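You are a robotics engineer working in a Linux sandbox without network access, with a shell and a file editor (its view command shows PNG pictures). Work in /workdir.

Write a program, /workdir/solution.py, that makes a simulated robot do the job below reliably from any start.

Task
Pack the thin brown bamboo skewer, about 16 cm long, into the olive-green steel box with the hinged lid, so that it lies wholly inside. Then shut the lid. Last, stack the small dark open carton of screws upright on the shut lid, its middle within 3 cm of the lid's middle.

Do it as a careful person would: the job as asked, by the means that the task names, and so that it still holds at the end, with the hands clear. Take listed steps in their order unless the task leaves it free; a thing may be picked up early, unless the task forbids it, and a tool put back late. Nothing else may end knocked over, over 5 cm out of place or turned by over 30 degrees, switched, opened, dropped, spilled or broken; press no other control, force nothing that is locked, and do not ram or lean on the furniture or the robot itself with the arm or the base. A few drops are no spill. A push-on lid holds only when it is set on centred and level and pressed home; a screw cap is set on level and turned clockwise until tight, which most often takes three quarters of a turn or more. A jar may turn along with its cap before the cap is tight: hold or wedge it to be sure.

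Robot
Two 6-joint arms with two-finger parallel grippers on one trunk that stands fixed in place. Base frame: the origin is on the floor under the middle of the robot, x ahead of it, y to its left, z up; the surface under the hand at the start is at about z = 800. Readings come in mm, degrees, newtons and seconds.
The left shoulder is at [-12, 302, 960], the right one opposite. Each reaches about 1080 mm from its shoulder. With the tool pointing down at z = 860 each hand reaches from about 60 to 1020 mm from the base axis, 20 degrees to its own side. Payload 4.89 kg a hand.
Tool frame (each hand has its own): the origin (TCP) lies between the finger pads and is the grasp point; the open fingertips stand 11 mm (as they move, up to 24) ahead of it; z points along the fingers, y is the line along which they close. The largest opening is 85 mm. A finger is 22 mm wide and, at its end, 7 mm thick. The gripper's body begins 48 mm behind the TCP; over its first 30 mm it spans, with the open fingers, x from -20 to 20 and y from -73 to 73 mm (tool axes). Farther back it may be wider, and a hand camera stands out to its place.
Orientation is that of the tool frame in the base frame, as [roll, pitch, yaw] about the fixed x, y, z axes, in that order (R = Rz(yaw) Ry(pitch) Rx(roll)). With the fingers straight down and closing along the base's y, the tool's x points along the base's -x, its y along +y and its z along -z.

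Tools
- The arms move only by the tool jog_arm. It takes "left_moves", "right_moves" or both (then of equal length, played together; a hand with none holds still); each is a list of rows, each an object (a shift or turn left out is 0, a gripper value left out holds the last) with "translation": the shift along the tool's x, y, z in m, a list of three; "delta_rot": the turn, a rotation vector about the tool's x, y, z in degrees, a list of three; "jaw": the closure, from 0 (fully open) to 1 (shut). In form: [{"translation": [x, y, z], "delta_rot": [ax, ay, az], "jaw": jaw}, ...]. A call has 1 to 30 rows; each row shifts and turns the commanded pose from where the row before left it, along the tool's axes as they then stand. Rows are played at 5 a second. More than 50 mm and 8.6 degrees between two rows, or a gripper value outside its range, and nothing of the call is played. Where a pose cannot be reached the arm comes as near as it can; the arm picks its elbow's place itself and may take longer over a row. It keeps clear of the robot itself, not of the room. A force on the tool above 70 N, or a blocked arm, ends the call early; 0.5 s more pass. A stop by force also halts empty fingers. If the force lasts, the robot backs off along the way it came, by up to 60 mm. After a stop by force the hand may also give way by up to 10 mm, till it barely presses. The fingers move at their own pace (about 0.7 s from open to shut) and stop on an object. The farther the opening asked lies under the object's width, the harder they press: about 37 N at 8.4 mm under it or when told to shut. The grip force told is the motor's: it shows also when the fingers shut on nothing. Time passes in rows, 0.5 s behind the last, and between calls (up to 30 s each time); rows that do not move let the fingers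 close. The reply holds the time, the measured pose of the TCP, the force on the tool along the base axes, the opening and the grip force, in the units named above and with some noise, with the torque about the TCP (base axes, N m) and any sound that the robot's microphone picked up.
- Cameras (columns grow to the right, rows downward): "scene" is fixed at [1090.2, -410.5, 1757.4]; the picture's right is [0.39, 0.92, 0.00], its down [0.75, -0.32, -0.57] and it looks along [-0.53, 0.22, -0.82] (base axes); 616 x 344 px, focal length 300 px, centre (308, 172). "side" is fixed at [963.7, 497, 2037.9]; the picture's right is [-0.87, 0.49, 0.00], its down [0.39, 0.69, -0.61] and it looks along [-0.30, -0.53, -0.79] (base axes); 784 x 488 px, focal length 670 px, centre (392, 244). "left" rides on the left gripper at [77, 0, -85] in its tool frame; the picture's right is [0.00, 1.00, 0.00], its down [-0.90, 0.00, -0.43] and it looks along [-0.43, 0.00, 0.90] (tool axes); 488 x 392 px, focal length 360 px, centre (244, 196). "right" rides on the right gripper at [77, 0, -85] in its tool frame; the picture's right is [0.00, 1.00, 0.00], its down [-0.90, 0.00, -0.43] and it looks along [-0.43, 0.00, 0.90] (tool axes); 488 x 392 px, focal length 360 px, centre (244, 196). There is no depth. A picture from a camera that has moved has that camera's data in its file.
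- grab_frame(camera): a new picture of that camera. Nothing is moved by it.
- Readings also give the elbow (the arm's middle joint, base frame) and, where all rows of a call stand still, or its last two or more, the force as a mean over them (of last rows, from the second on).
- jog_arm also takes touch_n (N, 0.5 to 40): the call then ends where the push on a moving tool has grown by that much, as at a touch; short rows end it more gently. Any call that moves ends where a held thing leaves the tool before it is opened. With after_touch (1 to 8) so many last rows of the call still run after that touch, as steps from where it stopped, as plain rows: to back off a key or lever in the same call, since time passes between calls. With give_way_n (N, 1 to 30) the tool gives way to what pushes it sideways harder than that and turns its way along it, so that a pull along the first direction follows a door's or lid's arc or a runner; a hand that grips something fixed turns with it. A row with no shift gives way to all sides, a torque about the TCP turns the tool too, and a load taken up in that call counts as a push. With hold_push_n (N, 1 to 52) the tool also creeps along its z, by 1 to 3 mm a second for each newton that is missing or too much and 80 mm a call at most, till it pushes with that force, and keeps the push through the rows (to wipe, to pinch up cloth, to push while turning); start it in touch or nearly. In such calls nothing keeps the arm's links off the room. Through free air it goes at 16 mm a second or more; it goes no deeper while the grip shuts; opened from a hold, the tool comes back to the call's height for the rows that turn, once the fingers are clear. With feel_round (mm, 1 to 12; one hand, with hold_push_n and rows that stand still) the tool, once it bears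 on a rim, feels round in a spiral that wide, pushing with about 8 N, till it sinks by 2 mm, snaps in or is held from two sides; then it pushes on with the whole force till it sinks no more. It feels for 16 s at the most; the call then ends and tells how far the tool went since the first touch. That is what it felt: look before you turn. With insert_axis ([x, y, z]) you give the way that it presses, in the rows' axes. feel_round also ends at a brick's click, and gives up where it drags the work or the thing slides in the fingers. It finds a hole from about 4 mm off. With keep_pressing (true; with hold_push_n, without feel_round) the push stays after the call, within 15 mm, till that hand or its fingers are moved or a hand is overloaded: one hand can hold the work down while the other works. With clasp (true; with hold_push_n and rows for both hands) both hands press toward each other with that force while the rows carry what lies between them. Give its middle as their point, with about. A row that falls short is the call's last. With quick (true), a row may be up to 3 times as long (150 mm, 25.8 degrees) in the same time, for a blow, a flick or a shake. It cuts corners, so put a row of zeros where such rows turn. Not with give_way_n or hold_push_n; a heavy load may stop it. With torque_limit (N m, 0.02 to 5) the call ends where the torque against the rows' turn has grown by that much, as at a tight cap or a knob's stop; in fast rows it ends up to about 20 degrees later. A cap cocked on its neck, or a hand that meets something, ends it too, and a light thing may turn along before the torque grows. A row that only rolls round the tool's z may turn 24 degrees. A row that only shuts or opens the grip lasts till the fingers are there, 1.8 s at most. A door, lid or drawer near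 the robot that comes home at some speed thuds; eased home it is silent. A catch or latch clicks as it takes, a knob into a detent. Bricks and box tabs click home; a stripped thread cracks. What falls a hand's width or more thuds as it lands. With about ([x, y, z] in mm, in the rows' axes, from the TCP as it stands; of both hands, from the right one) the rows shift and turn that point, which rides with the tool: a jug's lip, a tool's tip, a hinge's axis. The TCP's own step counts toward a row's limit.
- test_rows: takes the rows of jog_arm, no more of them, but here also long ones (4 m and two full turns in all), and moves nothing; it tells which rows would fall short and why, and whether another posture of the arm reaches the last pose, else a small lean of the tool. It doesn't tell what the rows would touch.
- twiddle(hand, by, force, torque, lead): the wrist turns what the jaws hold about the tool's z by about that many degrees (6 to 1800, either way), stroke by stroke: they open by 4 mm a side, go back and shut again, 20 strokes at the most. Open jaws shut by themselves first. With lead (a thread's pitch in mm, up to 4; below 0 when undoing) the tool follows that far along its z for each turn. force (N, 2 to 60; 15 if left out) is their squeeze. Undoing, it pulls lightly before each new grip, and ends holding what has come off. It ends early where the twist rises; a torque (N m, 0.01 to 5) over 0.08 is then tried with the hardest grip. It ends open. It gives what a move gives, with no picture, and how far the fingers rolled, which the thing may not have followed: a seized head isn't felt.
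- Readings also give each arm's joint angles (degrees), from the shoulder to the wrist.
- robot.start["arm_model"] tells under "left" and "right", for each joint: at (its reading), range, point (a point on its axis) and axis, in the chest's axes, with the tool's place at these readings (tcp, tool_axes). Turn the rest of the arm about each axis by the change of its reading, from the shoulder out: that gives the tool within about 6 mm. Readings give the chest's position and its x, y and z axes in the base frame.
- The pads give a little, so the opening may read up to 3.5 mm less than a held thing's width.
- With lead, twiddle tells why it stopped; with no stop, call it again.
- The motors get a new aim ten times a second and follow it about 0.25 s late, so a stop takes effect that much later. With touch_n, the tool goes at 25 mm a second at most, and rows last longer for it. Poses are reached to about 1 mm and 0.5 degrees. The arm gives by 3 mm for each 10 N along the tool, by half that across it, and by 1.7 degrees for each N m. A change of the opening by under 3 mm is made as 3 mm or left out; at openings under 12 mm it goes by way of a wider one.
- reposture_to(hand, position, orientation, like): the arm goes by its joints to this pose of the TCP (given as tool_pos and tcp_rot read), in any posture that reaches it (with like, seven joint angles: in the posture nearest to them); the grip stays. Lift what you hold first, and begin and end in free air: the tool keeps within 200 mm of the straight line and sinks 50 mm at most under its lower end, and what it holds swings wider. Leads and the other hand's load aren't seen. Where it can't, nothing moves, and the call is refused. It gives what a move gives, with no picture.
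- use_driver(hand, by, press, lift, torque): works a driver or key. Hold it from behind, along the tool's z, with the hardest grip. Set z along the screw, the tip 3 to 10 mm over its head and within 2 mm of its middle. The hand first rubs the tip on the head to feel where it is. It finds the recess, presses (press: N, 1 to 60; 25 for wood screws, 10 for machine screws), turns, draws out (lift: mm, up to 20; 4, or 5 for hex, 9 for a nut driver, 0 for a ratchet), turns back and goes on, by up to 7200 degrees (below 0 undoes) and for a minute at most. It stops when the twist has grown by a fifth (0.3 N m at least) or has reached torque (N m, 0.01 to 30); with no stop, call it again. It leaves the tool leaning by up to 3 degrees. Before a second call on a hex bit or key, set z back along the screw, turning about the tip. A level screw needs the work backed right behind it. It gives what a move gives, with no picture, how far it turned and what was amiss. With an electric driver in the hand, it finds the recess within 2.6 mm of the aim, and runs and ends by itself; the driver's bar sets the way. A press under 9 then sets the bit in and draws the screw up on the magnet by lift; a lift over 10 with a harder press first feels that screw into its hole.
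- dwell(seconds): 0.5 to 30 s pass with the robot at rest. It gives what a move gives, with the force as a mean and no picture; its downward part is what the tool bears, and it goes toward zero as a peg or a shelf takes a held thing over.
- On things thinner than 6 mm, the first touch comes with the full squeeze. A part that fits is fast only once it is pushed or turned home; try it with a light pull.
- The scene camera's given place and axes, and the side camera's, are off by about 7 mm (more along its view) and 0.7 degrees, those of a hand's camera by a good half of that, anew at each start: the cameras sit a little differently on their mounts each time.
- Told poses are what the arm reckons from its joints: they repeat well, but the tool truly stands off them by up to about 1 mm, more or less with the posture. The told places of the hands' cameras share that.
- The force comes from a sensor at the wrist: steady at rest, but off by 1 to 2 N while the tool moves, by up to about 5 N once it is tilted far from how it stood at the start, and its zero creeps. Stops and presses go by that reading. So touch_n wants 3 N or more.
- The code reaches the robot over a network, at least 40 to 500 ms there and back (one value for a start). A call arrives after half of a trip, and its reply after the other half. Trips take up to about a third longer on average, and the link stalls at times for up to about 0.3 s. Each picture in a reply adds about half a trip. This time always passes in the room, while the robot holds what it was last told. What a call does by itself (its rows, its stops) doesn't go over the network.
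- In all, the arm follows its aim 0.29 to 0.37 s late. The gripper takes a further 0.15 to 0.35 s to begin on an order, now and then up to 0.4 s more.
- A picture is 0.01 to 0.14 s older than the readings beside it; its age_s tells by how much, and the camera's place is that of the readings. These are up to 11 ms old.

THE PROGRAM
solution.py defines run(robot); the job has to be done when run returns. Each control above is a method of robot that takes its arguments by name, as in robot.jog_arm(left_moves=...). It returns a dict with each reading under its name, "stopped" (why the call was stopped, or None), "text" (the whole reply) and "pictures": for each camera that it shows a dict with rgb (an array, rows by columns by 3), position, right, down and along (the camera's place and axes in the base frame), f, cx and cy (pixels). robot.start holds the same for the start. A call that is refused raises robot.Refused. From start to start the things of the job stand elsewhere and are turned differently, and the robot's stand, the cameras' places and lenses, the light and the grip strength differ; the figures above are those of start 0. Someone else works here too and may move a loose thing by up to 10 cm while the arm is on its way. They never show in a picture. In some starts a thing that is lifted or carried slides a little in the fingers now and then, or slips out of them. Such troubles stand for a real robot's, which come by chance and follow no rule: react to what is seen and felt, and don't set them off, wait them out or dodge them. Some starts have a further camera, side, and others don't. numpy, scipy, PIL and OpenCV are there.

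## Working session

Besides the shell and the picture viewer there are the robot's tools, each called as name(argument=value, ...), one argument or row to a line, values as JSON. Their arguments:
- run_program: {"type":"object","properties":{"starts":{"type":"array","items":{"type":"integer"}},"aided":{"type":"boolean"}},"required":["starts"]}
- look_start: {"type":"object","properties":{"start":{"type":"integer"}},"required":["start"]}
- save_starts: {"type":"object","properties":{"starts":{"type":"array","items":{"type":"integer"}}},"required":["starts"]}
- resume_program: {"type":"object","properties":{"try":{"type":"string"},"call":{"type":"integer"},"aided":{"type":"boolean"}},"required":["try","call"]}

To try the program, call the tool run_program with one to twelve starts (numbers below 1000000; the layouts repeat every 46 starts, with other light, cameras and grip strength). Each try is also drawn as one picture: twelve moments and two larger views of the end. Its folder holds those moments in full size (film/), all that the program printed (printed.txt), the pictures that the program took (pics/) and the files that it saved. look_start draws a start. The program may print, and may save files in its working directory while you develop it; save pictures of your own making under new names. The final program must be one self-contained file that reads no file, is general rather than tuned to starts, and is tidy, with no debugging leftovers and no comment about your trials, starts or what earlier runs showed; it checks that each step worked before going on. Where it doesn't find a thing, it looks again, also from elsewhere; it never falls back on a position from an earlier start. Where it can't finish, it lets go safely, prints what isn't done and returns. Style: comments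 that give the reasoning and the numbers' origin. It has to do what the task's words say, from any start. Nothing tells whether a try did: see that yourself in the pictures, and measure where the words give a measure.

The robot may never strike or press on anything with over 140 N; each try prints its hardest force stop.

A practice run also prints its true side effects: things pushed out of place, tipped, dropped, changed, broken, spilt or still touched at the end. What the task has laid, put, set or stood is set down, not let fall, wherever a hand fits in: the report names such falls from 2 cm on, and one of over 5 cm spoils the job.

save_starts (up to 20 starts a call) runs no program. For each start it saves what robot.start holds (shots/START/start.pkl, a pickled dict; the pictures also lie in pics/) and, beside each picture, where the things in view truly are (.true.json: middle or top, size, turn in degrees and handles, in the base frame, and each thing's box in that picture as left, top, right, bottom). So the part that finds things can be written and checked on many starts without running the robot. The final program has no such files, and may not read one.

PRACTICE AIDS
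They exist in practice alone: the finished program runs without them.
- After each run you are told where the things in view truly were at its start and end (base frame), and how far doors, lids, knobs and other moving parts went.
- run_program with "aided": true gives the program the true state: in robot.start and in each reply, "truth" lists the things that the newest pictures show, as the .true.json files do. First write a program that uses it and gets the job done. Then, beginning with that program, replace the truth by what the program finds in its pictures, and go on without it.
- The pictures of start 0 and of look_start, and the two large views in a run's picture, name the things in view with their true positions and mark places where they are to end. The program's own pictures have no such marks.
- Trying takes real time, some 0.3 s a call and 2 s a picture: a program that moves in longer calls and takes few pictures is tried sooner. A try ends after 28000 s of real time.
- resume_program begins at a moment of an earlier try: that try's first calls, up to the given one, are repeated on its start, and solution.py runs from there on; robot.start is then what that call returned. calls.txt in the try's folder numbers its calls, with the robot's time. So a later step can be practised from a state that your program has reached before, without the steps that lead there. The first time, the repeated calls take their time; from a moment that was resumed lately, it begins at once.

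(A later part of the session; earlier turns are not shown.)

View /workdir/runs/061_start62692/film.png

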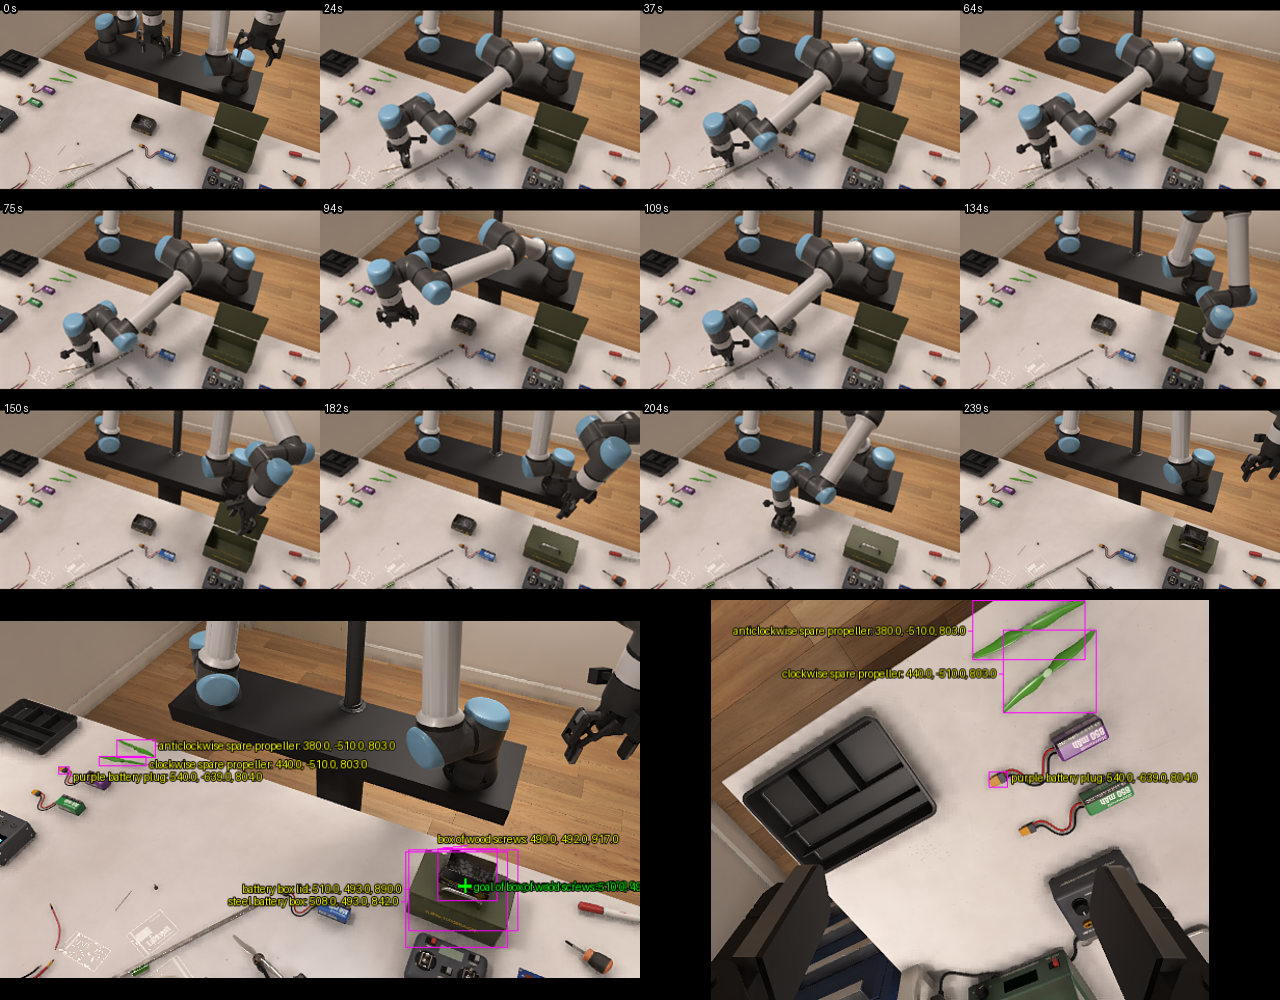

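run_program(
  starts=[62739,62786,62833,62880,62927,62974,63021,63068,63115,61000,61047,61094],
)

```text
start 62739: the program ran to its end; ended at 138 s after 62 calls; force stops 0; side effects: none; picture: runs/062_start62739/film.png
truly, at the start (base frame, mm): long bamboo skewer middle [846.0, -84.0, 802.0], turned -51.0 degrees; steel battery box middle [400.0, 48.0, 842.0], turned -84.0 degrees; battery box lid middle [483.0, 56.0, 949.0], turned to 105.0 degrees (shut 0.0, open 105.0); box of wood screws middle [460.0, -357.0, 826.0], turned -90.0 degrees; printed servo horn middle [747.0, -156.0, 803.0], turned 180.0 degrees; flight battery middle [540.0, -510.0, 814.0], turned -90.0 degrees; flight battery middle [640.0, -510.0, 814.0], turned -90.0 degrees; steel pushrod middle [806.0, -202.0, 801.0], turned 180.0 degrees
truly, at the end (base frame, mm): long bamboo skewer middle [399.0, 48.0, 806.0], turned 97.0 degrees; steel battery box middle [400.0, 47.0, 842.0], turned -84.0 degrees; battery box lid middle [398.0, 47.0, 890.0], turned to -0.0 degrees (shut 0.0, open 105.0); box of wood screws middle [416.0, 49.0, 917.0], turned -84.0 degrees; anticlockwise spare propeller middle [380.0, -510.0, 803.0], turned -96.0 degrees; clockwise spare propeller middle [440.0, -510.0, 803.0], turned -78.0 degrees; purple battery plug middle [540.0, -639.0, 804.0], turned 0.0 degrees
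truly, parts that move: battery box lid turns from 0 (shut) to 105 (open) degrees: 105 at the start, -0 to 105 on the way, -0 at the end; front left motor turns from 0 (shut) to 360 (open) degrees: -0 at the start, -0 to -0 on the way, -0 at the end; rear left motor turns from 0 (shut) to 360 (open) degrees: 0 at the start, 0 to 0 on the way, 0 at the end; flight camera turns from 0 (shut) to 50 (open) degrees: 17 at the start, 17 to 17 on the way, 17 at the end; charger go key slides from 0 (shut) to 2 (open) mm: -0 at the start, -0 to -0 on the way, -0 at the end; charger end key slides from 0 (shut) to 2 (open) mm: -0 at the start, -0 to -0 on the way, -0 at the end; charger mode dial turns from 0 (shut) to 120 (open) degrees: 120 at the start, 120 to 120 on the way, 120 at the end
Done: the skewer is packed, the lid shut and the carton stacked on it.

start 62786: the program ran to its end; ended at 302 s after 125 calls; force stops 0; side effects: none; picture: runs/062_start62786/film.png
truly, at the start (base frame, mm): long bamboo skewer middle [946.0, -84.0, 802.0], turned -51.0 degrees; steel battery box middle [610.0, 320.0, 842.0], turned -79.0 degrees; battery box lid middle [692.0, 336.0, 949.0], turned to 105.0 degrees (shut 0.0, open 105.0); box of wood screws middle [514.0, -113.0, 826.0], turned -90.0 degrees; anticlockwise spare propeller middle [480.0, -510.0, 803.0], turned -96.0 degrees; clockwise spare propeller middle [540.0, -510.0, 803.0], turned -78.0 degrees; arming switch middle [729.0, 470.0, 840.0], slid to 0.0 (shut 0.0, open 10.0); beeper switch middle [729.0, 560.0, 840.0], slid to 0.0 (shut 0.0, open 10.0)
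truly, at the end (base frame, mm): long bamboo skewer middle [608.0, 320.0, 806.0], turned -78.0 degrees; steel battery box middle [609.0, 320.0, 842.0], turned -79.0 degrees; battery box lid middle [607.0, 319.0, 890.0], turned to -0.0 degrees (shut 0.0, open 105.0); box of wood screws middle [626.0, 321.0, 917.0], turned 101.0 degrees; anticlockwise spare propeller middle [480.0, -510.0, 803.0], turned -96.0 degrees
truly, parts that move: battery box lid turns from 0 (shut) to 105 (open) degrees: 105 at the start, -0 to 105 on the way, -0 at the end; arming switch slides from 0 (shut) to 10 (open) mm: 0 at the start, 0 to 0 on the way, 0 at the end; beeper switch slides from 0 (shut) to 10 (open) mm: 0 at the start, 0 to 0 on the way, 0 at the end; pitch stick turns from -26 (shut) to 26 (open) degrees: 0 at the start, 0 to 0 on the way, 0 at the end; radio power switch slides from 0 (shut) to 10 (open) mm: 0 at the start, 0 to 0 on the way, 0 at the end; throttle stick turns from -26 (shut) to 26 (open) degrees: -26 at the start, -26 to -26 on the way, -26 at the end; flight camera turns from 0 (shut) to 50 (open) degrees: 17 at the start, 17 to 17 on the way, 17 at the end; front left motor turns from 0 (shut) to 360 (open) degrees: -0 at the start, -0 to -0 on the way, -0 at the end
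Setback: the fingers missed the skewer.
Setback: what the hand held has slipped out.
Done: the skewer is packed, the lid shut and the carton stacked on it.

start 62833: the program ran to its end; ended at 181 s after 80 calls; force stops 0; side effects: none; picture: runs/062_start62833/film.png
truly, at the start (base frame, mm): long bamboo skewer middle [896.0, -134.0, 802.0], turned -51.0 degrees; steel battery box middle [441.0, 111.0, 842.0], turned 91.0 degrees; battery box lid middle [358.0, 110.0, 949.0], turned to 105.0 degrees (shut 0.0, open 105.0); box of wood screws middle [561.0, 73.0, 826.0], turned -90.0 degrees; arming switch middle [679.0, 420.0, 840.0], slid to 0.0 (shut 0.0, open 10.0); pitch stick middle [723.0, 417.0, 851.0], turned to 0.0 degrees (shut -26.0, open 26.0); beeper switch middle [679.0, 510.0, 840.0], slid to 0.0 (shut 0.0, open 10.0); flight battery middle [685.0, 200.0, 814.0], turned -90.0 degrees; throttle stick middle [714.0, 503.0, 849.0], turned to -26.0 degrees (shut -26.0, open 26.0); radio power switch middle [727.0, 465.0, 840.0], slid to 0.0 (shut 0.0, open 10.0)
truly, at the end (base frame, mm): long bamboo skewer middle [440.0, 115.0, 806.0], turned -89.0 degrees; steel battery box middle [441.0, 113.0, 842.0], turned 91.0 degrees; battery box lid middle [443.0, 113.0, 890.0], turned to -0.0 degrees (shut 0.0, open 105.0); box of wood screws middle [422.0, 113.0, 917.0], turned 90.0 degrees; anticlockwise spare propeller middle [430.0, -560.0, 803.0], turned -96.0 degrees; clockwise spare propeller middle [490.0, -560.0, 803.0], turned -78.0 degrees; marker pen middle [430.0, 760.0, 809.0], turned -80.0 degrees
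truly, parts that move: battery box lid turns from 0 (shut) to 105 (open) degrees: 105 at the start, -0 to 105 on the way, -0 at the end; arming switch slides from 0 (shut) to 10 (open) mm: 0 at the start, 0 to 0 on the way, 0 at the end; pitch stick turns from -26 (shut) to 26 (open) degrees: 0 at the start, 0 to 0 on the way, 0 at the end; beeper switch slides from 0 (shut) to 10 (open) mm: 0 at the start, 0 to 0 on the way, 0 at the end; throttle stick turns from -26 (shut) to 26 (open) degrees: -26 at the start, -26 to -26 on the way, -26 at the end; radio power switch slides from 0 (shut) to 10 (open) mm: 0 at the start, 0 to 0 on the way, 0 at the end; front left motor turns from 0 (shut) to 360 (open) degrees: -0 at the start, -0 to -0 on the way, -0 at the end; flight camera turns from 0 (shut) to 50 (open) degrees: 17 at the start, 17 to 17 on the way, 17 at the end
Done: the skewer is packed, the lid shut and the carton stacked on it.

start 62880: the program ran to its end; ended at 231 s after 102 calls; force stops 0; side effects: none; picture: runs/062_start62880/film.png
truly, at the start (base frame, mm): long bamboo skewer middle [946.0, -84.0, 802.0], turned -51.0 degrees; steel battery box middle [611.0, -122.0, 842.0], turned -103.0 degrees; battery box lid middle [692.0, -140.0, 949.0], turned to 105.0 degrees (shut 0.0, open 105.0); box of wood screws middle [506.0, -361.0, 826.0], turned -90.0 degrees; flight battery middle [640.0, -510.0, 814.0], turned -90.0 degrees; clockwise spare propeller middle [540.0, -510.0, 803.0], turned -78.0 degrees; anticlockwise spare propeller middle [480.0, -510.0, 803.0], turned -96.0 degrees; flight battery middle [740.0, -510.0, 814.0], turned -90.0 degrees; red lead of the purple battery middle [651.0, -586.0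, 804.0]; black lead of the purple battery middle [661.0, -585.0, 803.0]; purple battery plug middle [640.0, -639.0, 804.0], turned 0.0 degrees
truly, at the end (base frame, mm): long bamboo skewer middle [611.0, -124.0, 806.0], turned 78.0 degrees; steel battery box middle [610.0, -122.0, 842.0], turned -102.0 degrees; battery box lid middle [608.0, -122.0, 890.0], turned to -0.0 degrees (shut 0.0, open 105.0); box of wood screws middle [628.0, -126.0, 917.0], turned -102.0 degrees; anticlockwise spare propeller middle [480.0, -510.0, 803.0], turned -96.0 degrees
truly, parts that move: battery box lid turns from 0 (shut) to 105 (open) degrees: 105 at the start, -0 to 105 on the way, -0 at the end; front left motor turns from 0 (shut) to 360 (open) degrees: -0 at the start, -0 to -0 on the way, -0 at the end; rear left motor turns from 0 (shut) to 360 (open) degrees: 0 at the start, 0 to 0 on the way, 0 at the end; flight camera turns from 0 (shut) to 50 (open) degrees: 17 at the start, 17 to 17 on the way, 17 at the end; quadcopter battery connector turns from -10 (shut) to 60 (open) degrees: -0 at the start, -0 to -0 on the way, -0 at the end; front right motor turns from 0 (shut) to 360 (open) degrees: -0 at the start, -0 to -0 on the way, -0 at the end; charger go key slides from 0 (shut) to 2 (open) mm: -0 at the start, -0 to -0 on the way, -0 at the end
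Setback: what the hand held has slipped out.
Setback: what the hand held has slipped out.
Done: the skewer is packed, the lid shut and the carton stacked on it.

start 62927: the program ran to its end; ended at 151 s after 65 calls; force stops 0; side effects: none; picture: runs/062_start62927/film.png
truly, at the start (base frame, mm): long bamboo skewer middle [846.0, -84.0, 802.0], turned -51.0 degrees; steel battery box middle [476.0, 387.0, 842.0], turned -87.0 degrees; battery box lid middle [559.0, 391.0, 949.0], turned to 105.0 degrees (shut 0.0, open 105.0); box of wood screws middle [363.0, -209.0, 826.0], turned -90.0 degrees; beeper switch middle [629.0, 560.0, 840.0], slid to 0.0 (shut 0.0, open 10.0); throttle stick middle [664.0, 553.0, 849.0], turned to -26.0 degrees (shut -26.0, open 26.0); pitch stick middle [673.0, 467.0, 851.0], turned to 0.0 degrees (shut -26.0, open 26.0); radio power switch middle [677.0, 515.0, 840.0], slid to 0.0 (shut 0.0, open 10.0); radio transmitter middle [669.0, 510.0, 818.0], turned -90.0 degrees; circuit board middle [615.0, 680.0, 804.0], turned -90.0 degrees
truly, at the end (base frame, mm): long bamboo skewer middle [473.0, 385.0, 806.0], turned 95.0 degrees; steel battery box middle [475.0, 385.0, 842.0], turned -86.0 degrees; battery box lid middle [473.0, 385.0, 890.0], turned to -0.0 degrees (shut 0.0, open 105.0); box of wood screws middle [491.0, 386.0, 917.0], turned -86.0 degrees; anticlockwise spare propeller middle [380.0, -510.0, 803.0], turned -96.0 degrees; clockwise spare propeller middle [440.0, -510.0, 803.0], turned -78.0 degrees; purple battery plug middle [540.0, -639.0, 804.0], turned 0.0 degrees
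truly, parts that move: battery box lid turns from 0 (shut) to 105 (open) degrees: 105 at the start, -0 to 105 on the way, -0 at the end; beeper switch slides from 0 (shut) to 10 (open) mm: 0 at the start, 0 to 0 on the way, 0 at the end; throttle stick turns from -26 (shut) to 26 (open) degrees: -26 at the start, -26 to -26 on the way, -26 at the end; pitch stick turns from -26 (shut) to 26 (open) degrees: 0 at the start, 0 to 0 on the way, 0 at the end; radio power switch slides from 0 (shut) to 10 (open) mm: 0 at the start, 0 to 0 on the way, 0 at the end; front left motor turns from 0 (shut) to 360 (open) degrees: -0 at the start, -0 to -0 on the way, -0 at the end; rear left motor turns from 0 (shut) to 360 (open) degrees: 0 at the start, 0 to 0 on the way, 0 at the end; flight camera turns from 0 (shut) to 50 (open) degrees: 17 at the start, 17 to 17 on the way, 17 at the end
Done: the skewer is packed, the lid shut and the carton stacked on it.

start 62974: the program ran to its end; ended at 161 s after 83 calls; force stops 0; side effects: none; picture: runs/062_start62974/film.png
truly, at the start (base frame, mm): long bamboo skewer middle [946.0, -134.0, 802.0], turned -51.0 degrees; steel battery box middle [526.0, -63.0, 842.0], turned 159.0 degrees; battery box lid middle [496.0, -141.0, 949.0], turned to 105.0 degrees (shut 0.0, open 105.0); box of wood screws middle [487.0, -240.0, 826.0], turned -90.0 degrees; blue battery plug middle [735.0, 72.0, 804.0], turned 0.0 degrees
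truly, at the end (base frame, mm): long bamboo skewer middle [526.0, -57.0, 806.0], turned -19.0 degrees; steel battery box middle [527.0, -58.0, 842.0], turned 160.0 degrees; battery box lid middle [527.0, -56.0, 890.0], turned to -0.0 degrees (shut 0.0, open 105.0); box of wood screws middle [522.0, -73.0, 917.0], turned 160.0 degrees; anticlockwise spare propeller middle [480.0, -560.0, 803.0], turned -96.0 degrees
truly, parts that move: battery box lid turns from 0 (shut) to 105 (open) degrees: 105 at the start, -0 to 105 on the way, -0 at the end; front left motor turns from 0 (shut) to 360 (open) degrees: -0 at the start, -0 to -0 on the way, -0 at the end; rear left motor turns from 0 (shut) to 360 (open) degrees: 0 at the start, 0 to 0 on the way, 0 at the end
Done: the skewer is packed, the lid shut and the carton stacked on it.

start 63021: the program ran to its end; ended at 154 s after 67 calls; force stops 0; side effects: none; picture: runs/062_start63021/film.png
truly, at the start (base frame, mm): long bamboo skewer middle [896.0, -134.0, 802.0], turned -51.0 degrees; steel battery box middle [466.0, 106.0, 842.0], turned 122.0 degrees; battery box lid middle [396.0, 62.0, 949.0], turned to 105.0 degrees (shut 0.0, open 105.0); box of wood screws middle [508.0, -159.0, 826.0], turned -90.0 degrees
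truly, at the end (base frame, mm): long bamboo skewer middle [470.0, 108.0, 806.0], turned -57.0 degrees; steel battery box middle [468.0, 109.0, 842.0], turned 123.0 degrees; battery box lid middle [470.0, 110.0, 890.0], turned to -0.0 degrees (shut 0.0, open 105.0); box of wood screws middle [455.0, 98.0, 917.0], turned 123.0 degrees; anticlockwise spare propeller middle [430.0, -560.0, 803.0], turned -96.0 degrees; clockwise spare propeller middle [490.0, -560.0, 803.0], turned -78.0 degrees; marker pen middle [430.0, 760.0, 809.0], turned -80.0 degrees
truly, parts that move: battery box lid turns from 0 (shut) to 105 (open) degrees: 105 at the start, -0 to 105 on the way, -0 at the end; front left motor turns from 0 (shut) to 360 (open) degrees: -0 at the start, -0 to -0 on the way, -0 at the end; flight camera turns from 0 (shut) to 50 (open) degrees: 17 at the start, 17 to 17 on the way, 17 at the end
Done: the skewer is packed, the lid shut and the carton stacked on it.

start 63068: the program ran to its end; ended at 178 s after 69 calls; force stops 0; side effects: none; picture: runs/062_start63068/film.png
truly, at the start (base frame, mm): long bamboo skewer middle [896.0, -134.0, 802.0], turned -51.0 degrees; steel battery box middle [445.0, 48.0, 842.0], turned 103.0 degrees; battery box lid middle [364.0, 29.0, 949.0], turned to 105.0 degrees (shut 0.0, open 105.0); box of wood screws middle [434.0, -147.0, 826.0], turned -90.0 degrees
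truly, at the end (base frame, mm): long bamboo skewer middle [449.0, 48.0, 806.0], turned -75.0 degrees; steel battery box middle [448.0, 49.0, 842.0], turned 104.0 degrees; battery box lid middle [450.0, 50.0, 890.0], turned to -0.0 degrees (shut 0.0, open 105.0); box of wood screws middle [433.0, 45.0, 917.0], turned 103.0 degrees; anticlockwise spare propeller middle [430.0, -560.0, 803.0], turned -96.0 degrees; clockwise spare propeller middle [490.0, -560.0, 803.0], turned -78.0 degrees; marker pen middle [430.0, 760.0, 809.0], turned -80.0 degrees
truly, parts that move: battery box lid turns from 0 (shut) to 105 (open) degrees: 105 at the start, -0 to 105 on the way, -0 at the end; front left motor turns from 0 (shut) to 360 (open) degrees: -0 at the start, -0 to -0 on the way, -0 at the end; rear left motor turns from 0 (shut) to 360 (open) degrees: 0 at the start, 0 to 0 on the way, 0 at the end; arming switch slides from 0 (shut) to 10 (open) mm: 0 at the start, 0 to 0 on the way, 0 at the end; flight camera turns from 0 (shut) to 50 (open) degrees: 17 at the start, 17 to 17 on the way, 17 at the end; charger mode dial turns from 0 (shut) to 120 (open) degrees: 120 at the start, 120 to 120 on the way, 120 at the end; charger go key slides from 0 (shut) to 2 (open) mm: -0 at the start, -0 to -0 on the way, -0 at the end; charger end key slides from 0 (shut) to 2 (open) mm: -0 at the start, -0 to -0 on the way, -0 at the end
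Done: the skewer is packed, the lid shut and the carton stacked on it.

start 63115: the program ran to its end; ended at 280 s after 115 calls; force stops 0; side effects: none; picture: runs/062_start63115/film.png
truly, at the start (base frame, mm): long bamboo skewer middle [946.0, -34.0, 802.0], turned -51.0 degrees; steel battery box middle [550.0, 212.0, 842.0], turned 6.0 degrees; battery box lid middle [542.0, 295.0, 949.0], turned to 105.0 degrees (shut 0.0, open 105.0); box of wood screws middle [494.0, -94.0, 826.0], turned -90.0 degrees; anticlockwise spare propeller middle [480.0, -460.0, 803.0], turned -96.0 degrees; clockwise spare propeller middle [540.0, -460.0, 803.0], turned -78.0 degrees
truly, at the end (base frame, mm): long bamboo skewer middle [552.0, 212.0, 806.0], turned 7.0 degrees; steel battery box middle [551.0, 211.0, 842.0], turned 6.0 degrees; battery box lid middle [551.0, 209.0, 890.0], turned to -0.0 degrees (shut 0.0, open 105.0); box of wood screws middle [550.0, 229.0, 917.0], turned 6.0 degrees
truly, parts that move: battery box lid turns from 0 (shut) to 105 (open) degrees: 105 at the start, -0 to 105 on the way, -0 at the end; front left motor turns from 0 (shut) to 360 (open) degrees: -0 at the start, -0 to -0 on the way, -0 at the end; rear left motor turns from 0 (shut) to 360 (open) degrees: 0 at the start, 0 to 0 on the way, 0 at the end; arming switch slides from 0 (shut) to 10 (open) mm: 0 at the start, 0 to 0 on the way, 0 at the end; pitch stick turns from -26 (shut) to 26 (open) degrees: 0 at the start, 0 to 0 on the way, 0 at the end; flight camera turns from 0 (shut) to 50 (open) degrees: 17 at the start, 17 to 17 on the way, 17 at the end; beeper switch slides from 0 (shut) to 10 (open) mm: 0 at the start, 0 to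 0 on the way, 0 at the end; radio power switch slides from 0 (shut) to 10 (open) mm: 0 at the start, 0 to 0 on the way, 0 at the end
Setback: what the hand held has slipped out.
Done: the skewer is packed, the lid shut and the carton stacked on it.

start 61000: the program ran to its end; ended at 144 s after 64 calls; force stops 0; side effects: none; picture: runs/062_start61000/film.png
truly, at the start (base frame, mm): long bamboo skewer middle [896.0, -34.0, 802.0], turned -51.0 degrees; steel battery box middle [527.0, 446.0, 842.0], turned 93.0 degrees; battery box lid middle [444.0, 442.0, 949.0], turned to 105.0 degrees (shut 0.0, open 105.0); box of wood screws middle [530.0, -146.0, 826.0], turned -90.0 degrees; arming switch middle [679.0, 520.0, 840.0], slid to 0.0 (shut 0.0, open 10.0); beeper switch middle [679.0, 610.0, 840.0], slid to 0.0 (shut 0.0, open 10.0); pitch stick middle [723.0, 517.0, 851.0], turned to 0.0 degrees (shut -26.0, open 26.0); throttle stick middle [714.0, 603.0, 849.0], turned to -26.0 degrees (shut -26.0, open 26.0); radio power switch middle [727.0, 565.0, 840.0], slid to 0.0 (shut 0.0, open 10.0); radio transmitter middle [719.0, 560.0, 818.0], turned -90.0 degrees; circuit board middle [665.0, 730.0, 804.0], turned -90.0 degrees
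truly, at the end (base frame, mm): long bamboo skewer middle [526.0, 446.0, 806.0], turned -87.0 degrees; steel battery box middle [527.0, 448.0, 842.0], turned 94.0 degrees; battery box lid middle [529.0, 448.0, 890.0], turned to -0.0 degrees (shut 0.0, open 105.0); box of wood screws middle [509.0, 447.0, 917.0], turned 93.0 degrees
truly, parts that move: battery box lid turns from 0 (shut) to 105 (open) degrees: 105 at the start, -0 to 105 on the way, -0 at the end; arming switch slides from 0 (shut) to 10 (open) mm: 0 at the start, 0 to 0 on the way, 0 at the end; beeper switch slides from 0 (shut) to 10 (open) mm: 0 at the start, 0 to 0 on the way, 0 at the end; pitch stick turns from -26 (shut) to 26 (open) degrees: 0 at the start, 0 to 0 on the way, 0 at the end; throttle stick turns from -26 (shut) to 26 (open) degrees: -26 at the start, -26 to -26 on the way, -26 at the end; radio power switch slides from 0 (shut) to 10 (open) mm: 0 at the start, 0 to 0 on the way, 0 at the end; front left motor turns from 0 (shut) to 360 (open) degrees: -0 at the start, -0 to -0 on the way, -0 at the end; rear left motor turns from 0 (shut) to 360 (open) degrees: 0 at the start, 0 to 0 on the way, 0 at the end
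Done: the skewer is packed, the lid shut and the carton stacked on it.

start 61047: the program ran to its end; ended at 154 s after 62 calls; force stops 0; side effects: none; picture: runs/062_start61047/film.png
truly, at the start (base frame, mm): long bamboo skewer middle [846.0, -34.0, 802.0], turned -51.0 degrees; steel battery box middle [472.0, 473.0, 842.0], turned -88.0 degrees; battery box lid middle [555.0, 476.0, 949.0], turned to 105.0 degrees (shut 0.0, open 105.0); box of wood screws middle [415.0, -244.0, 826.0], turned -90.0 degrees
truly, at the end (base frame, mm): long bamboo skewer middle [472.0, 472.0, 806.0], turned 93.0 degrees; steel battery box middle [472.0, 472.0, 842.0], turned -87.0 degrees; battery box lid middle [470.0, 472.0, 890.0], turned to -0.0 degrees (shut 0.0, open 105.0); box of wood screws middle [490.0, 474.0, 917.0], turned -87.0 degrees; purple battery plug middle [540.0, -589.0, 804.0], turned 0.0 degrees
truly, parts that move: battery box lid turns from 0 (shut) to 105 (open) degrees: 105 at the start, -0 to 105 on the way, -0 at the end; arming switch slides from 0 (shut) to 10 (open) mm: 0 at the start, 0 to 0 on the way, 0 at the end; pitch stick turns from -26 (shut) to 26 (open) degrees: 0 at the start, 0 to 0 on the way, 0 at the end; beeper switch slides from 0 (shut) to 10 (open) mm: 0 at the start, 0 to 0 on the way, 0 at the end; throttle stick turns from -26 (shut) to 26 (open) degrees: -26 at the start, -26 to -26 on the way, -26 at the end; front left motor turns from 0 (shut) to 360 (open) degrees: -0 at the start, -0 to -0 on the way, -0 at the end; rear left motor turns from 0 (shut) to 360 (open) degrees: 0 at the start, 0 to 0 on the way, 0 at the end; flight camera turns from 0 (shut) to 50 (open) degrees: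 17 at the start, 17 to 17 on the way, 17 at the end
Done: the skewer is packed, the lid shut and the carton stacked on it.

start 61094: the program ran to its end; ended at 309 s after 125 calls; force stops 0; side effects: none; picture: runs/062_start61094/film.png
truly, at the start (base frame, mm): long bamboo skewer middle [946.0, -84.0, 802.0], turned -51.0 degrees; steel battery box middle [561.0, 180.0, 842.0], turned -100.0 degrees; battery box lid middle [643.0, 166.0, 949.0], turned to 105.0 degrees (shut 0.0, open 105.0); box of wood screws middle [584.0, -231.0, 826.0], turned -90.0 degrees; arming switch middle [729.0, 470.0, 840.0], slid to 0.0 (shut 0.0, open 10.0); pitch stick middle [773.0, 467.0, 851.0], turned to 0.0 degrees (shut -26.0, open 26.0); flight battery middle [735.0, 250.0, 814.0], turned -90.0 degrees
truly, at the end (base frame, mm): long bamboo skewer middle [564.0, 178.0, 806.0], turned 81.0 degrees; steel battery box middle [562.0, 179.0, 842.0], turned -99.0 degrees; battery box lid middle [560.0, 180.0, 890.0], turned to -0.0 degrees (shut 0.0, open 105.0); box of wood screws middle [579.0, 176.0, 917.0], turned 81.0 degrees; anticlockwise spare propeller middle [480.0, -510.0, 803.0], turned -96.0 degrees
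truly, parts that move: battery box lid turns from 0 (shut) to 105 (open) degrees: 105 at the start, -0 to 105 on the way, -0 at the end; arming switch slides from 0 (shut) to 10 (open) mm: 0 at the start, 0 to 0 on the way, 0 at the end; pitch stick turns from -26 (shut) to 26 (open) degrees: 0 at the start, 0 to 0 on the way, 0 at the end; front left motor turns from 0 (shut) to 360 (open) degrees: -0 at the start, -0 to -0 on the way, -0 at the end; rear left motor turns from 0 (shut) to 360 (open) degrees: 0 at the start, 0 to 0 on the way, 0 at the end; flight camera turns from 0 (shut) to 50 (open) degrees: 17 at the start, 17 to 17 on the way, 17 at the end; quadcopter battery connector turns from -10 (shut) to 60 (open) degrees: -0 at the start, -0 to -0 on the way, -0 at the end
Setback: what the hand held has slipped out.
Setback: what the hand held has slipped out.
Done: the skewer is packed, the lid shut and the carton stacked on it.
```

```bash
cd /workdir; cmp solution.py dev/final_v4.py && echo same; ls runs | tail -3
```

```text
same
062_start63021
062_start63068
062_start63115
```

run_program(
  starts=[61141,61188,61235,61282,61329,61376,61423,61470,61517,61564,61611],
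)

```text
start 61141: the program ran to its end; ended at 236 s after 100 calls; force stops 0; side effects: none; picture: runs/063_start61141/film.png
truly, at the start (base frame, mm): long bamboo skewer middle [946.0, -84.0, 802.0], turned -51.0 degrees; steel battery box middle [601.0, 36.0, 842.0], turned 64.0 degrees; battery box lid middle [527.0, 73.0, 949.0], turned to 105.0 degrees (shut 0.0, open 105.0); box of wood screws middle [618.0, -205.0, 826.0], turned -90.0 degrees; flight battery middle [640.0, -510.0, 814.0], turned -90.0 degrees; clockwise spare propeller middle [540.0, -510.0, 803.0], turned -78.0 degrees; flight battery middle [740.0, -510.0, 814.0], turned -90.0 degrees; anticlockwise spare propeller middle [480.0, -510.0, 803.0], turned -96.0 degrees
truly, at the end (base frame, mm): long bamboo skewer middle [601.0, 35.0, 806.0], turned -116.0 degrees; steel battery box middle [601.0, 35.0, 842.0], turned 64.0 degrees; battery box lid middle [603.0, 34.0, 890.0], turned to -0.0 degrees (shut 0.0, open 105.0); box of wood screws middle [585.0, 41.0, 917.0], turned 64.0 degrees; anticlockwise spare propeller middle [480.0, -510.0, 803.0], turned -96.0 degrees
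truly, parts that move: battery box lid turns from 0 (shut) to 105 (open) degrees: 105 at the start, -0 to 105 on the way, -0 at the end; front left motor turns from 0 (shut) to 360 (open) degrees: -0 at the start, -0 to -0 on the way, -0 at the end; flight camera turns from 0 (shut) to 50 (open) degrees: 17 at the start, 17 to 17 on the way, 17 at the end; rear left motor turns from 0 (shut) to 360 (open) degrees: 0 at the start, 0 to 0 on the way, 0 at the end; charger go key slides from 0 (shut) to 2 (open) mm: -0 at the start, -0 to -0 on the way, -0 at the end; pitch stick turns from -26 (shut) to 26 (open) degrees: 0 at the start, 0 to 0 on the way, 0 at the end; quadcopter battery connector turns from -10 (shut) to 60 (open) degrees: -0 at the start, -0 to -0 on the way, -0 at the end
Setback: no arm can bring the skewer to the box.
Done: the skewer is packed, the lid shut and the carton stacked on it.

start 61188: the program ran to its end; ended at 142 s after 67 calls; force stops 0; side effects: none; picture: runs/063_start61188/film.png
truly, at the start (base frame, mm): long bamboo skewer middle [846.0, -134.0, 802.0], turned -51.0 degrees; steel battery box middle [489.0, -66.0, 842.0], turned 163.0 degrees; battery box lid middle [464.0, -145.0, 949.0], turned to 105.0 degrees (shut 0.0, open 105.0); box of wood screws middle [560.0, -280.0, 826.0], turned -90.0 degrees; flight battery middle [540.0, -560.0, 814.0], turned -90.0 degrees; flight battery middle [640.0, -560.0, 814.0], turned -90.0 degrees; blue battery plug middle [635.0, 72.0, 804.0], turned 0.0 degrees; flight battery middle [635.0, 200.0, 814.0], turned -90.0 degrees; red lead of the blue battery middle [646.0, 125.0, 804.0]; clockwise spare propeller middle [440.0, -560.0, 803.0],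 turned -78.0 degrees; black lead of the blue battery middle [656.0, 125.0, 803.0]; charger go key middle [772.0, -600.0, 855.0], slid to -0.0 (shut 0.0, open 2.0); red lead of the purple battery middle [551.0, -635.0, 804.0]; black lead of the purple battery middle [561.0, -635.0, 803.0]
truly, at the end (base frame, mm): long bamboo skewer middle [489.0, -64.0, 806.0], turned -18.0 degrees; steel battery box middle [490.0, -64.0, 842.0], turned 162.0 degrees; battery box lid middle [491.0, -61.0, 890.0], turned to -0.0 degrees (shut 0.0, open 105.0); box of wood screws middle [487.0, -81.0, 917.0], turned 161.0 degrees; anticlockwise spare propeller middle [380.0, -560.0, 803.0], turned -96.0 degrees; clockwise spare propeller middle [440.0, -560.0, 803.0], turned -78.0 degrees; flight battery middle [540.0, -560.0, 814.0], turned -90.0 degrees; marker pen middle [380.0, 760.0, 809.0], turned -80.0 degrees; stubby screwdriver middle [510.0, 720.0, 816.0], turned -110.0 degrees
truly, parts that move: battery box lid turns from 0 (shut) to 105 (open) degrees: 105 at the start, -0 to 105 on the way, -0 at the end; charger go key slides from 0 (shut) to 2 (open) mm: -0 at the start, -0 to -0 on the way, -0 at the end; front left motor turns from 0 (shut) to 360 (open) degrees: -0 at the start, -0 to -0 on the way, -0 at the end; rear left motor turns from 0 (shut) to 360 (open) degrees: 0 at the start, 0 to 0 on the way, 0 at the end; flight camera turns from 0 (shut) to 50 (open) degrees: 17 at the start, 17 to 17 on the way, 17 at the end
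Done: the skewer is packed, the lid shut and the carton stacked on it.

start 61235: the program ran to its end; ended at 126 s after 64 calls; force stops 0; side effects: none; picture: runs/063_start61235/film.png
truly, at the start (base frame, mm): long bamboo skewer middle [896.0, -134.0, 802.0], turned -51.0 degrees; steel battery box middle [548.0, -85.0, 842.0], turned 31.0 degrees; battery box lid middle [505.0, -14.0, 949.0], turned to 105.0 degrees (shut 0.0, open 105.0); box of wood screws middle [435.0, -291.0, 826.0], turned -90.0 degrees
truly, at the end (base frame, mm): long bamboo skewer middle [547.0, -86.0, 806.0], turned 31.0 degrees; steel battery box middle [548.0, -86.0, 842.0], turned 31.0 degrees; battery box lid middle [549.0, -88.0, 890.0], turned to -0.0 degrees (shut 0.0, open 105.0); box of wood screws middle [539.0, -71.0, 917.0], turned -149.0 degrees; anticlockwise spare propeller middle [430.0, -560.0, 803.0], turned -96.0 degrees; clockwise spare propeller middle [490.0, -560.0, 803.0], turned -78.0 degrees; marker pen middle [430.0, 760.0, 809.0], turned -80.0 degrees
truly, parts that move: battery box lid turns from 0 (shut) to 105 (open) degrees: 105 at the start, -0 to 105 on the way, -0 at the end; front left motor turns from 0 (shut) to 360 (open) degrees: -0 at the start, -0 to -0 on the way, -0 at the end; rear left motor turns from 0 (shut) to 360 (open) degrees: 0 at the start, 0 to 0 on the way, 0 at the end; flight camera turns from 0 (shut) to 50 (open) degrees: 17 at the start, 17 to 17 on the way, 17 at the end
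Done: the skewer is packed, the lid shut and the carton stacked on it.

start 61282: the program ran to its end; ended at 203 s after 88 calls; force stops 0; side effects: skewer was dropped, not set down; long bamboo skewer was let fall 23 cm into its place; picture: runs/063_start61282/film.png
truly, at the start (base frame, mm): long bamboo skewer middle [946.0, -84.0, 802.0], turned -51.0 degrees; steel battery box middle [630.0, 281.0, 842.0], turned -83.0 degrees; battery box lid middle [712.0, 291.0, 949.0], turned to 105.0 degrees (shut 0.0, open 105.0); box of wood screws middle [589.0, -5.0, 826.0], turned -90.0 degrees; arming switch middle [729.0, 470.0, 840.0], slid to 0.0 (shut 0.0, open 10.0); beeper switch middle [729.0, 560.0, 840.0], slid to 0.0 (shut 0.0, open 10.0); pitch stick middle [773.0, 467.0, 851.0], turned to 0.0 degrees (shut -26.0, open 26.0); throttle stick middle [764.0, 553.0, 849.0], turned to -26.0 degrees (shut -26.0, open 26.0); radio power switch middle [777.0, 515.0, 840.0], slid to 0.0 (shut 0.0, open 10.0); radio transmitter middle [769.0, 510.0, 818.0], turned -90.0 degrees
truly, at the end (base frame, mm): long bamboo skewer middle [614.0, 280.0, 806.0], turned 105.0 degrees; steel battery box middle [629.0, 280.0, 842.0], turned -82.0 degrees; battery box lid middle [627.0, 279.0, 890.0], turned to -0.0 degrees (shut 0.0, open 105.0); box of wood screws middle [647.0, 282.0, 917.0], turned -82.0 degrees; anticlockwise spare propeller middle [480.0, -510.0, 803.0], turned -96.0 degrees
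truly, parts that move: battery box lid turns from 0 (shut) to 105 (open) degrees: 105 at the start, -0 to 105 on the way, -0 at the end; arming switch slides from 0 (shut) to 10 (open) mm: 0 at the start, 0 to 0 on the way, 0 at the end; beeper switch slides from 0 (shut) to 10 (open) mm: 0 at the start, 0 to 0 on the way, 0 at the end; pitch stick turns from -26 (shut) to 26 (open) degrees: 0 at the start, 0 to 0 on the way, 0 at the end; throttle stick turns from -26 (shut) to 26 (open) degrees: -26 at the start, -26 to -26 on the way, -26 at the end; radio power switch slides from 0 (shut) to 10 (open) mm: 0 at the start, 0 to 0 on the way, 0 at the end; flight camera turns from 0 (shut) to 50 (open) degrees: 17 at the start, 17 to 17 on the way, 17 at the end; front left motor turns from 0 (shut) to 360 (open) degrees: -0 at the start, -0 to -0 on the way, -0 at the end
Setback: what the hand held has slipped out.
Done: the skewer is packed, the lid shut and the carton stacked on it.

start 61329: the program ran to its end; ended at 153 s after 68 calls; force stops 0; side effects: none; picture: runs/063_start61329/film.png
truly, at the start (base frame, mm): long bamboo skewer middle [896.0, -34.0, 802.0], turned -51.0 degrees; steel battery box middle [517.0, -33.0, 842.0], turned 30.0 degrees; battery box lid middle [475.0, 39.0, 949.0], turned to 105.0 degrees (shut 0.0, open 105.0); box of wood screws middle [421.0, -277.0, 826.0], turned -90.0 degrees; flight battery middle [685.0, 300.0, 814.0], turned -90.0 degrees; blue battery plug middle [685.0, 171.0, 804.0], turned 0.0 degrees; red lead of the blue battery middle [696.0, 224.0, 804.0]; flight battery middle [590.0, -460.0, 814.0], turned -90.0 degrees
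truly, at the end (base frame, mm): long bamboo skewer middle [519.0, -33.0, 806.0], turned 31.0 degrees; steel battery box middle [519.0, -33.0, 842.0], turned 31.0 degrees; battery box lid middle [520.0, -35.0, 890.0], turned to -0.0 degrees (shut 0.0, open 105.0); box of wood screws middle [511.0, -17.0, 917.0], turned 30.0 degrees
truly, parts that move: battery box lid turns from 0 (shut) to 105 (open) degrees: 105 at the start, -0 to 105 on the way, -0 at the end; front left motor turns from 0 (shut) to 360 (open) degrees: -0 at the start, -0 to -0 on the way, -0 at the end; rear left motor turns from 0 (shut) to 360 (open) degrees: 0 at the start, 0 to 0 on the way, 0 at the end; pitch stick turns from -26 (shut) to 26 (open) degrees: 0 at the start, 0 to 0 on the way, 0 at the end; arming switch slides from 0 (shut) to 10 (open) mm: 0 at the start, 0 to 0 on the way, 0 at the end; radio power switch slides from 0 (shut) to 10 (open) mm: 0 at the start, 0 to 0 on the way, 0 at the end; throttle stick turns from -26 (shut) to 26 (open) degrees: -26 at the start, -26 to -26 on the way, -26 at the end; flight camera turns from 0 (shut) to 50 (open) degrees: 17 at the start, 17 to 17 on the way, 17 at the end
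Done: the skewer is packed, the lid shut and the carton stacked on it.

start 61376: the program ran to its end; ended at 134 s after 64 calls; force stops 0; side effects: none; picture: runs/063_start61376/film.png
truly, at the start (base frame, mm): long bamboo skewer middle [846.0, -134.0, 802.0], turned -51.0 degrees; steel battery box middle [491.0, 32.0, 842.0], turned -179.0 degrees; battery box lid middle [492.0, -51.0, 949.0], turned to 105.0 degrees (shut 0.0, open 105.0); box of wood screws middle [446.0, -270.0, 826.0], turned -90.0 degrees
truly, at the end (base frame, mm): long bamboo skewer middle [488.0, 35.0, 806.0], turned 0.0 degrees; steel battery box middle [491.0, 34.0, 842.0], turned -179.0 degrees; battery box lid middle [491.0, 37.0, 890.0], turned to -0.0 degrees (shut 0.0, open 105.0); box of wood screws middle [492.0, 18.0, 917.0], turned -180.0 degrees; anticlockwise spare propeller middle [380.0, -560.0, 803.0], turned -96.0 degrees; clockwise spare propeller middle [440.0, -560.0, 803.0], turned -78.0 degrees; flight battery middle [540.0, -560.0, 814.0], turned -90.0 degrees; marker pen middle [380.0, 760.0, 809.0], turned -80.0 degrees; stubby screwdriver middle [510.0, 720.0, 816.0], turned -110.0 degrees
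truly, parts that move: battery box lid turns from 0 (shut) to 105 (open) degrees: 105 at the start, -0 to 105 on the way, -0 at the end; front left motor turns from 0 (shut) to 360 (open) degrees: -0 at the start, -0 to -0 on the way, -0 at the end; rear left motor turns from 0 (shut) to 360 (open) degrees: 0 at the start, 0 to 0 on the way, 0 at the end; flight camera turns from 0 (shut) to 50 (open) degrees: 17 at the start, 17 to 17 on the way, 17 at the end; arming switch slides from 0 (shut) to 10 (open) mm: 0 at the start, 0 to 0 on the way, 0 at the end; pitch stick turns from -26 (shut) to 26 (open) degrees: 0 at the start, 0 to 0 on the way, 0 at the end
Done: the skewer is packed, the lid shut and the carton stacked on it.

start 61423: the program ran to its end; ended at 159 s after 65 calls; force stops 0; side effects: none; picture: runs/063_start61423/film.png
truly, at the start (base frame, mm): long bamboo skewer middle [896.0, -84.0, 802.0], turned -51.0 degrees; steel battery box middle [507.0, 412.0, 842.0], turned -90.0 degrees; battery box lid middle [590.0, 413.0, 949.0], turned to 105.0 degrees (shut 0.0, open 105.0); box of wood screws middle [596.0, -146.0, 826.0], turned -90.0 degrees
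truly, at the end (base frame, mm): long bamboo skewer middle [506.0, 414.0, 806.0], turned -89.0 degrees; steel battery box middle [506.0, 412.0, 842.0], turned -89.0 degrees; battery box lid middle [504.0, 412.0, 890.0], turned to -0.0 degrees (shut 0.0, open 105.0); box of wood screws middle [523.0, 411.0, 917.0], turned -89.0 degrees; anticlockwise spare propeller middle [430.0, -510.0, 803.0], turned -96.0 degrees; clockwise spare propeller middle [490.0, -510.0, 803.0], turned -78.0 degrees
truly, parts that move: battery box lid turns from 0 (shut) to 105 (open) degrees: 105 at the start, -0 to 105 on the way, -0 at the end; pitch stick turns from -26 (shut) to 26 (open) degrees: 0 at the start, 0 to 0 on the way, 0 at the end; beeper switch slides from 0 (shut) to 10 (open) mm: 0 at the start, 0 to 0 on the way, 0 at the end; throttle stick turns from -26 (shut) to 26 (open) degrees: -26 at the start, -26 to -26 on the way, -26 at the end; radio power switch slides from 0 (shut) to 10 (open) mm: 0 at the start, 0 to 0 on the way, 0 at the end; front left motor turns from 0 (shut) to 360 (open) degrees: -0 at the start, -0 to -0 on the way, -0 at the end; rear left motor turns from 0 (shut) to 360 (open) degrees: 0 at the start, 0 to 0 on the way, 0 at the end; board holder thumbscrew turns from 0 (shut) to 300 (open) degrees: 300 at the start, 300 to 300 on the way, 300 at the end
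Done: the skewer is packed, the lid shut and the carton stacked on it.

start 61470: the program ran to its end; ended at 135 s after 62 calls; force stops 0; side effects: skewer was dropped, not set down; long bamboo skewer was let fall 17 cm into its place; picture: runs/063_start61470/film.png
truly, at the start (base frame, mm): long bamboo skewer middle [846.0, -84.0, 802.0], turned -51.0 degrees; steel battery box middle [499.0, 196.0, 842.0], turned 121.0 degrees; battery box lid middle [428.0, 153.0, 949.0], turned to 105.0 degrees (shut 0.0, open 105.0); box of wood screws middle [441.0, -302.0, 826.0], turned -90.0 degrees; flight battery middle [635.0, 250.0, 814.0], turned -90.0 degrees; arming switch middle [629.0, 470.0, 840.0], slid to 0.0 (shut 0.0, open 10.0); pitch stick middle [673.0, 467.0, 851.0], turned to 0.0 degrees (shut -26.0, open 26.0)
truly, at the end (base frame, mm): long bamboo skewer middle [501.0, 228.0, 806.0], turned 96.0 degrees; steel battery box middle [499.0, 198.0, 842.0], turned 122.0 degrees; battery box lid middle [501.0, 199.0, 890.0], turned to -0.0 degrees (shut 0.0, open 105.0); box of wood screws middle [485.0, 190.0, 917.0], turned 122.0 degrees; anticlockwise spare propeller middle [380.0, -510.0, 803.0], turned -96.0 degrees; clockwise spare propeller middle [440.0, -510.0, 803.0], turned -78.0 degrees; purple battery plug middle [540.0, -638.0, 804.0], turned 0.0 degrees
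truly, parts that move: battery box lid turns from 0 (shut) to 105 (open) degrees: 105 at the start, -0 to 105 on the way, -0 at the end; arming switch slides from 0 (shut) to 10 (open) mm: 0 at the start, 0 to 0 on the way, 0 at the end; pitch stick turns from -26 (shut) to 26 (open) degrees: 0 at the start, 0 to 0 on the way, 0 at the end; front left motor turns from 0 (shut) to 360 (open) degrees: -0 at the start, -0 to -0 on the way, -0 at the end; flight camera turns from 0 (shut) to 50 (open) degrees: 17 at the start, 17 to 17 on the way, 17 at the end; rear left motor turns from 0 (shut) to 360 (open) degrees: 0 at the start, 0 to 0 on the way, 0 at the end; throttle stick turns from -26 (shut) to 26 (open) degrees: -26 at the start, -26 to -26 on the way, -26 at the end; charger go key slides from 0 (shut) to 2 (open) mm: -0 at the start, -0 to -0 on the way, -0 at the end
Setback: what the hand held has slipped out.
Done: the skewer is packed, the lid shut and the carton stacked on it.

start 61517: the program ran to its end; ended at 202 s after 89 calls; force stops 0; side effects: none; picture: runs/063_start61517/film.png
truly, at the start (base frame, mm): long bamboo skewer middle [946.0, -34.0, 802.0], turned -51.0 degrees; steel battery box middle [509.0, 4.0, 842.0], turned -11.0 degrees; battery box lid middle [524.0, 86.0, 949.0], turned to 105.0 degrees (shut 0.0, open 105.0); box of wood screws middle [670.0, -139.0, 826.0], turned -90.0 degrees; flight battery middle [735.0, 300.0, 814.0], turned -90.0 degrees; blue battery plug middle [735.0, 171.0, 804.0], turned 0.0 degrees; red lead of the blue battery middle [746.0, 224.0, 804.0]
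truly, at the end (base frame, mm): long bamboo skewer middle [505.0, 6.0, 806.0], turned 167.0 degrees; steel battery box middle [507.0, 4.0, 842.0], turned -11.0 degrees; battery box lid middle [506.0, 1.0, 890.0], turned to -0.0 degrees (shut 0.0, open 105.0); box of wood screws middle [509.0, 20.0, 917.0], turned -11.0 degrees
truly, parts that move: battery box lid turns from 0 (shut) to 105 (open) degrees: 105 at the start, -0 to 105 on the way, -0 at the end; front left motor turns from 0 (shut) to 360 (open) degrees: -0 at the start, -0 to -0 on the way, -0 at the end; rear left motor turns from 0 (shut) to 360 (open) degrees: 0 at the start, 0 to 0 on the way, 0 at the end; flight camera turns from 0 (shut) to 50 (open) degrees: 17 at the start, 17 to 17 on the way, 17 at the end
Done: the skewer is packed, the lid shut and the carton stacked on it.

start 61564: the program ran to its end; ended at 153 s after 66 calls; force stops 0; side effects: none; picture: runs/063_start61564/film.png
truly, at the start (base frame, mm): long bamboo skewer middle [846.0, -34.0, 802.0], turned -51.0 degrees; steel battery box middle [471.0, 19.0, 842.0], turned 93.0 degrees; battery box lid middle [388.0, 15.0, 949.0], turned to 105.0 degrees (shut 0.0, open 105.0); box of wood screws middle [435.0, -193.0, 826.0], turned -90.0 degrees; flight battery middle [635.0, 300.0, 814.0], turned -90.0 degrees; blue battery plug middle [635.0, 172.0, 804.0], turned 0.0 degrees; red lead of the blue battery middle [646.0, 225.0, 804.0]; black lead of the blue battery middle [656.0, 225.0, 803.0]
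truly, at the end (base frame, mm): long bamboo skewer middle [476.0, 22.0, 806.0], turned -87.0 degrees; steel battery box middle [474.0, 20.0, 842.0], turned 93.0 degrees; battery box lid middle [477.0, 20.0, 890.0], turned to -0.0 degrees (shut 0.0, open 105.0); box of wood screws middle [458.0, 19.0, 917.0], turned 93.0 degrees; purple battery plug middle [540.0, -588.0, 804.0], turned 0.0 degrees
truly, parts that move: battery box lid turns from 0 (shut) to 105 (open) degrees: 105 at the start, -0 to 105 on the way, -0 at the end; front left motor turns from 0 (shut) to 360 (open) degrees: -0 at the start, -0 to -0 on the way, -0 at the end; rear left motor turns from 0 (shut) to 360 (open) degrees: 0 at the start, 0 to 0 on the way, 0 at the end; flight camera turns from 0 (shut) to 50 (open) degrees: 17 at the start, 17 to 17 on the way, 17 at the end
Done: the skewer is packed, the lid shut and the carton stacked on it.

start 61611: the program ran to its end; ended at 157 s after 66 calls; force stops 0; side effects: none; picture: runs/063_start61611/film.png
truly, at the start (base frame, mm): long bamboo skewer middle [896.0, -84.0, 802.0], turned -51.0 degrees; steel battery box middle [437.0, 85.0, 842.0], turned -85.0 degrees; battery box lid middle [520.0, 92.0, 949.0], turned to 105.0 degrees (shut 0.0, open 105.0); box of wood screws middle [464.0, -100.0, 826.0], turned -90.0 degrees; flight battery middle [685.0, 250.0, 814.0], turned -90.0 degrees; red lead of the blue battery middle [696.0, 175.0, 804.0]; blue battery plug middle [685.0, 122.0, 804.0], turned 0.0 degrees; black lead of the blue battery middle [706.0, 175.0, 803.0]
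truly, at the end (base frame, mm): long bamboo skewer middle [436.0, 82.0, 806.0], turned 96.0 degrees; steel battery box middle [437.0, 85.0, 842.0], turned -85.0 degrees; battery box lid middle [435.0, 84.0, 890.0], turned to -0.0 degrees (shut 0.0, open 105.0); box of wood screws middle [453.0, 86.0, 917.0], turned -85.0 degrees; anticlockwise spare propeller middle [430.0, -510.0, 803.0], turned -96.0 degrees; clockwise spare propeller middle [490.0, -510.0, 803.0], turned -78.0 degrees
truly, parts that move: battery box lid turns from 0 (shut) to 105 (open) degrees: 105 at the start, -0 to 105 on the way, -0 at the end; front left motor turns from 0 (shut) to 360 (open) degrees: -0 at the start, -0 to -0 on the way, -0 at the end; flight camera turns from 0 (shut) to 50 (open) degrees: 17 at the start, 17 to 17 on the way, 17 at the end; pitch stick turns from -26 (shut) to 26 (open) degrees: 0 at the start, 0 to 0 on the way, 0 at the end
Done: the skewer is packed, the lid shut and the carton stacked on it.
```

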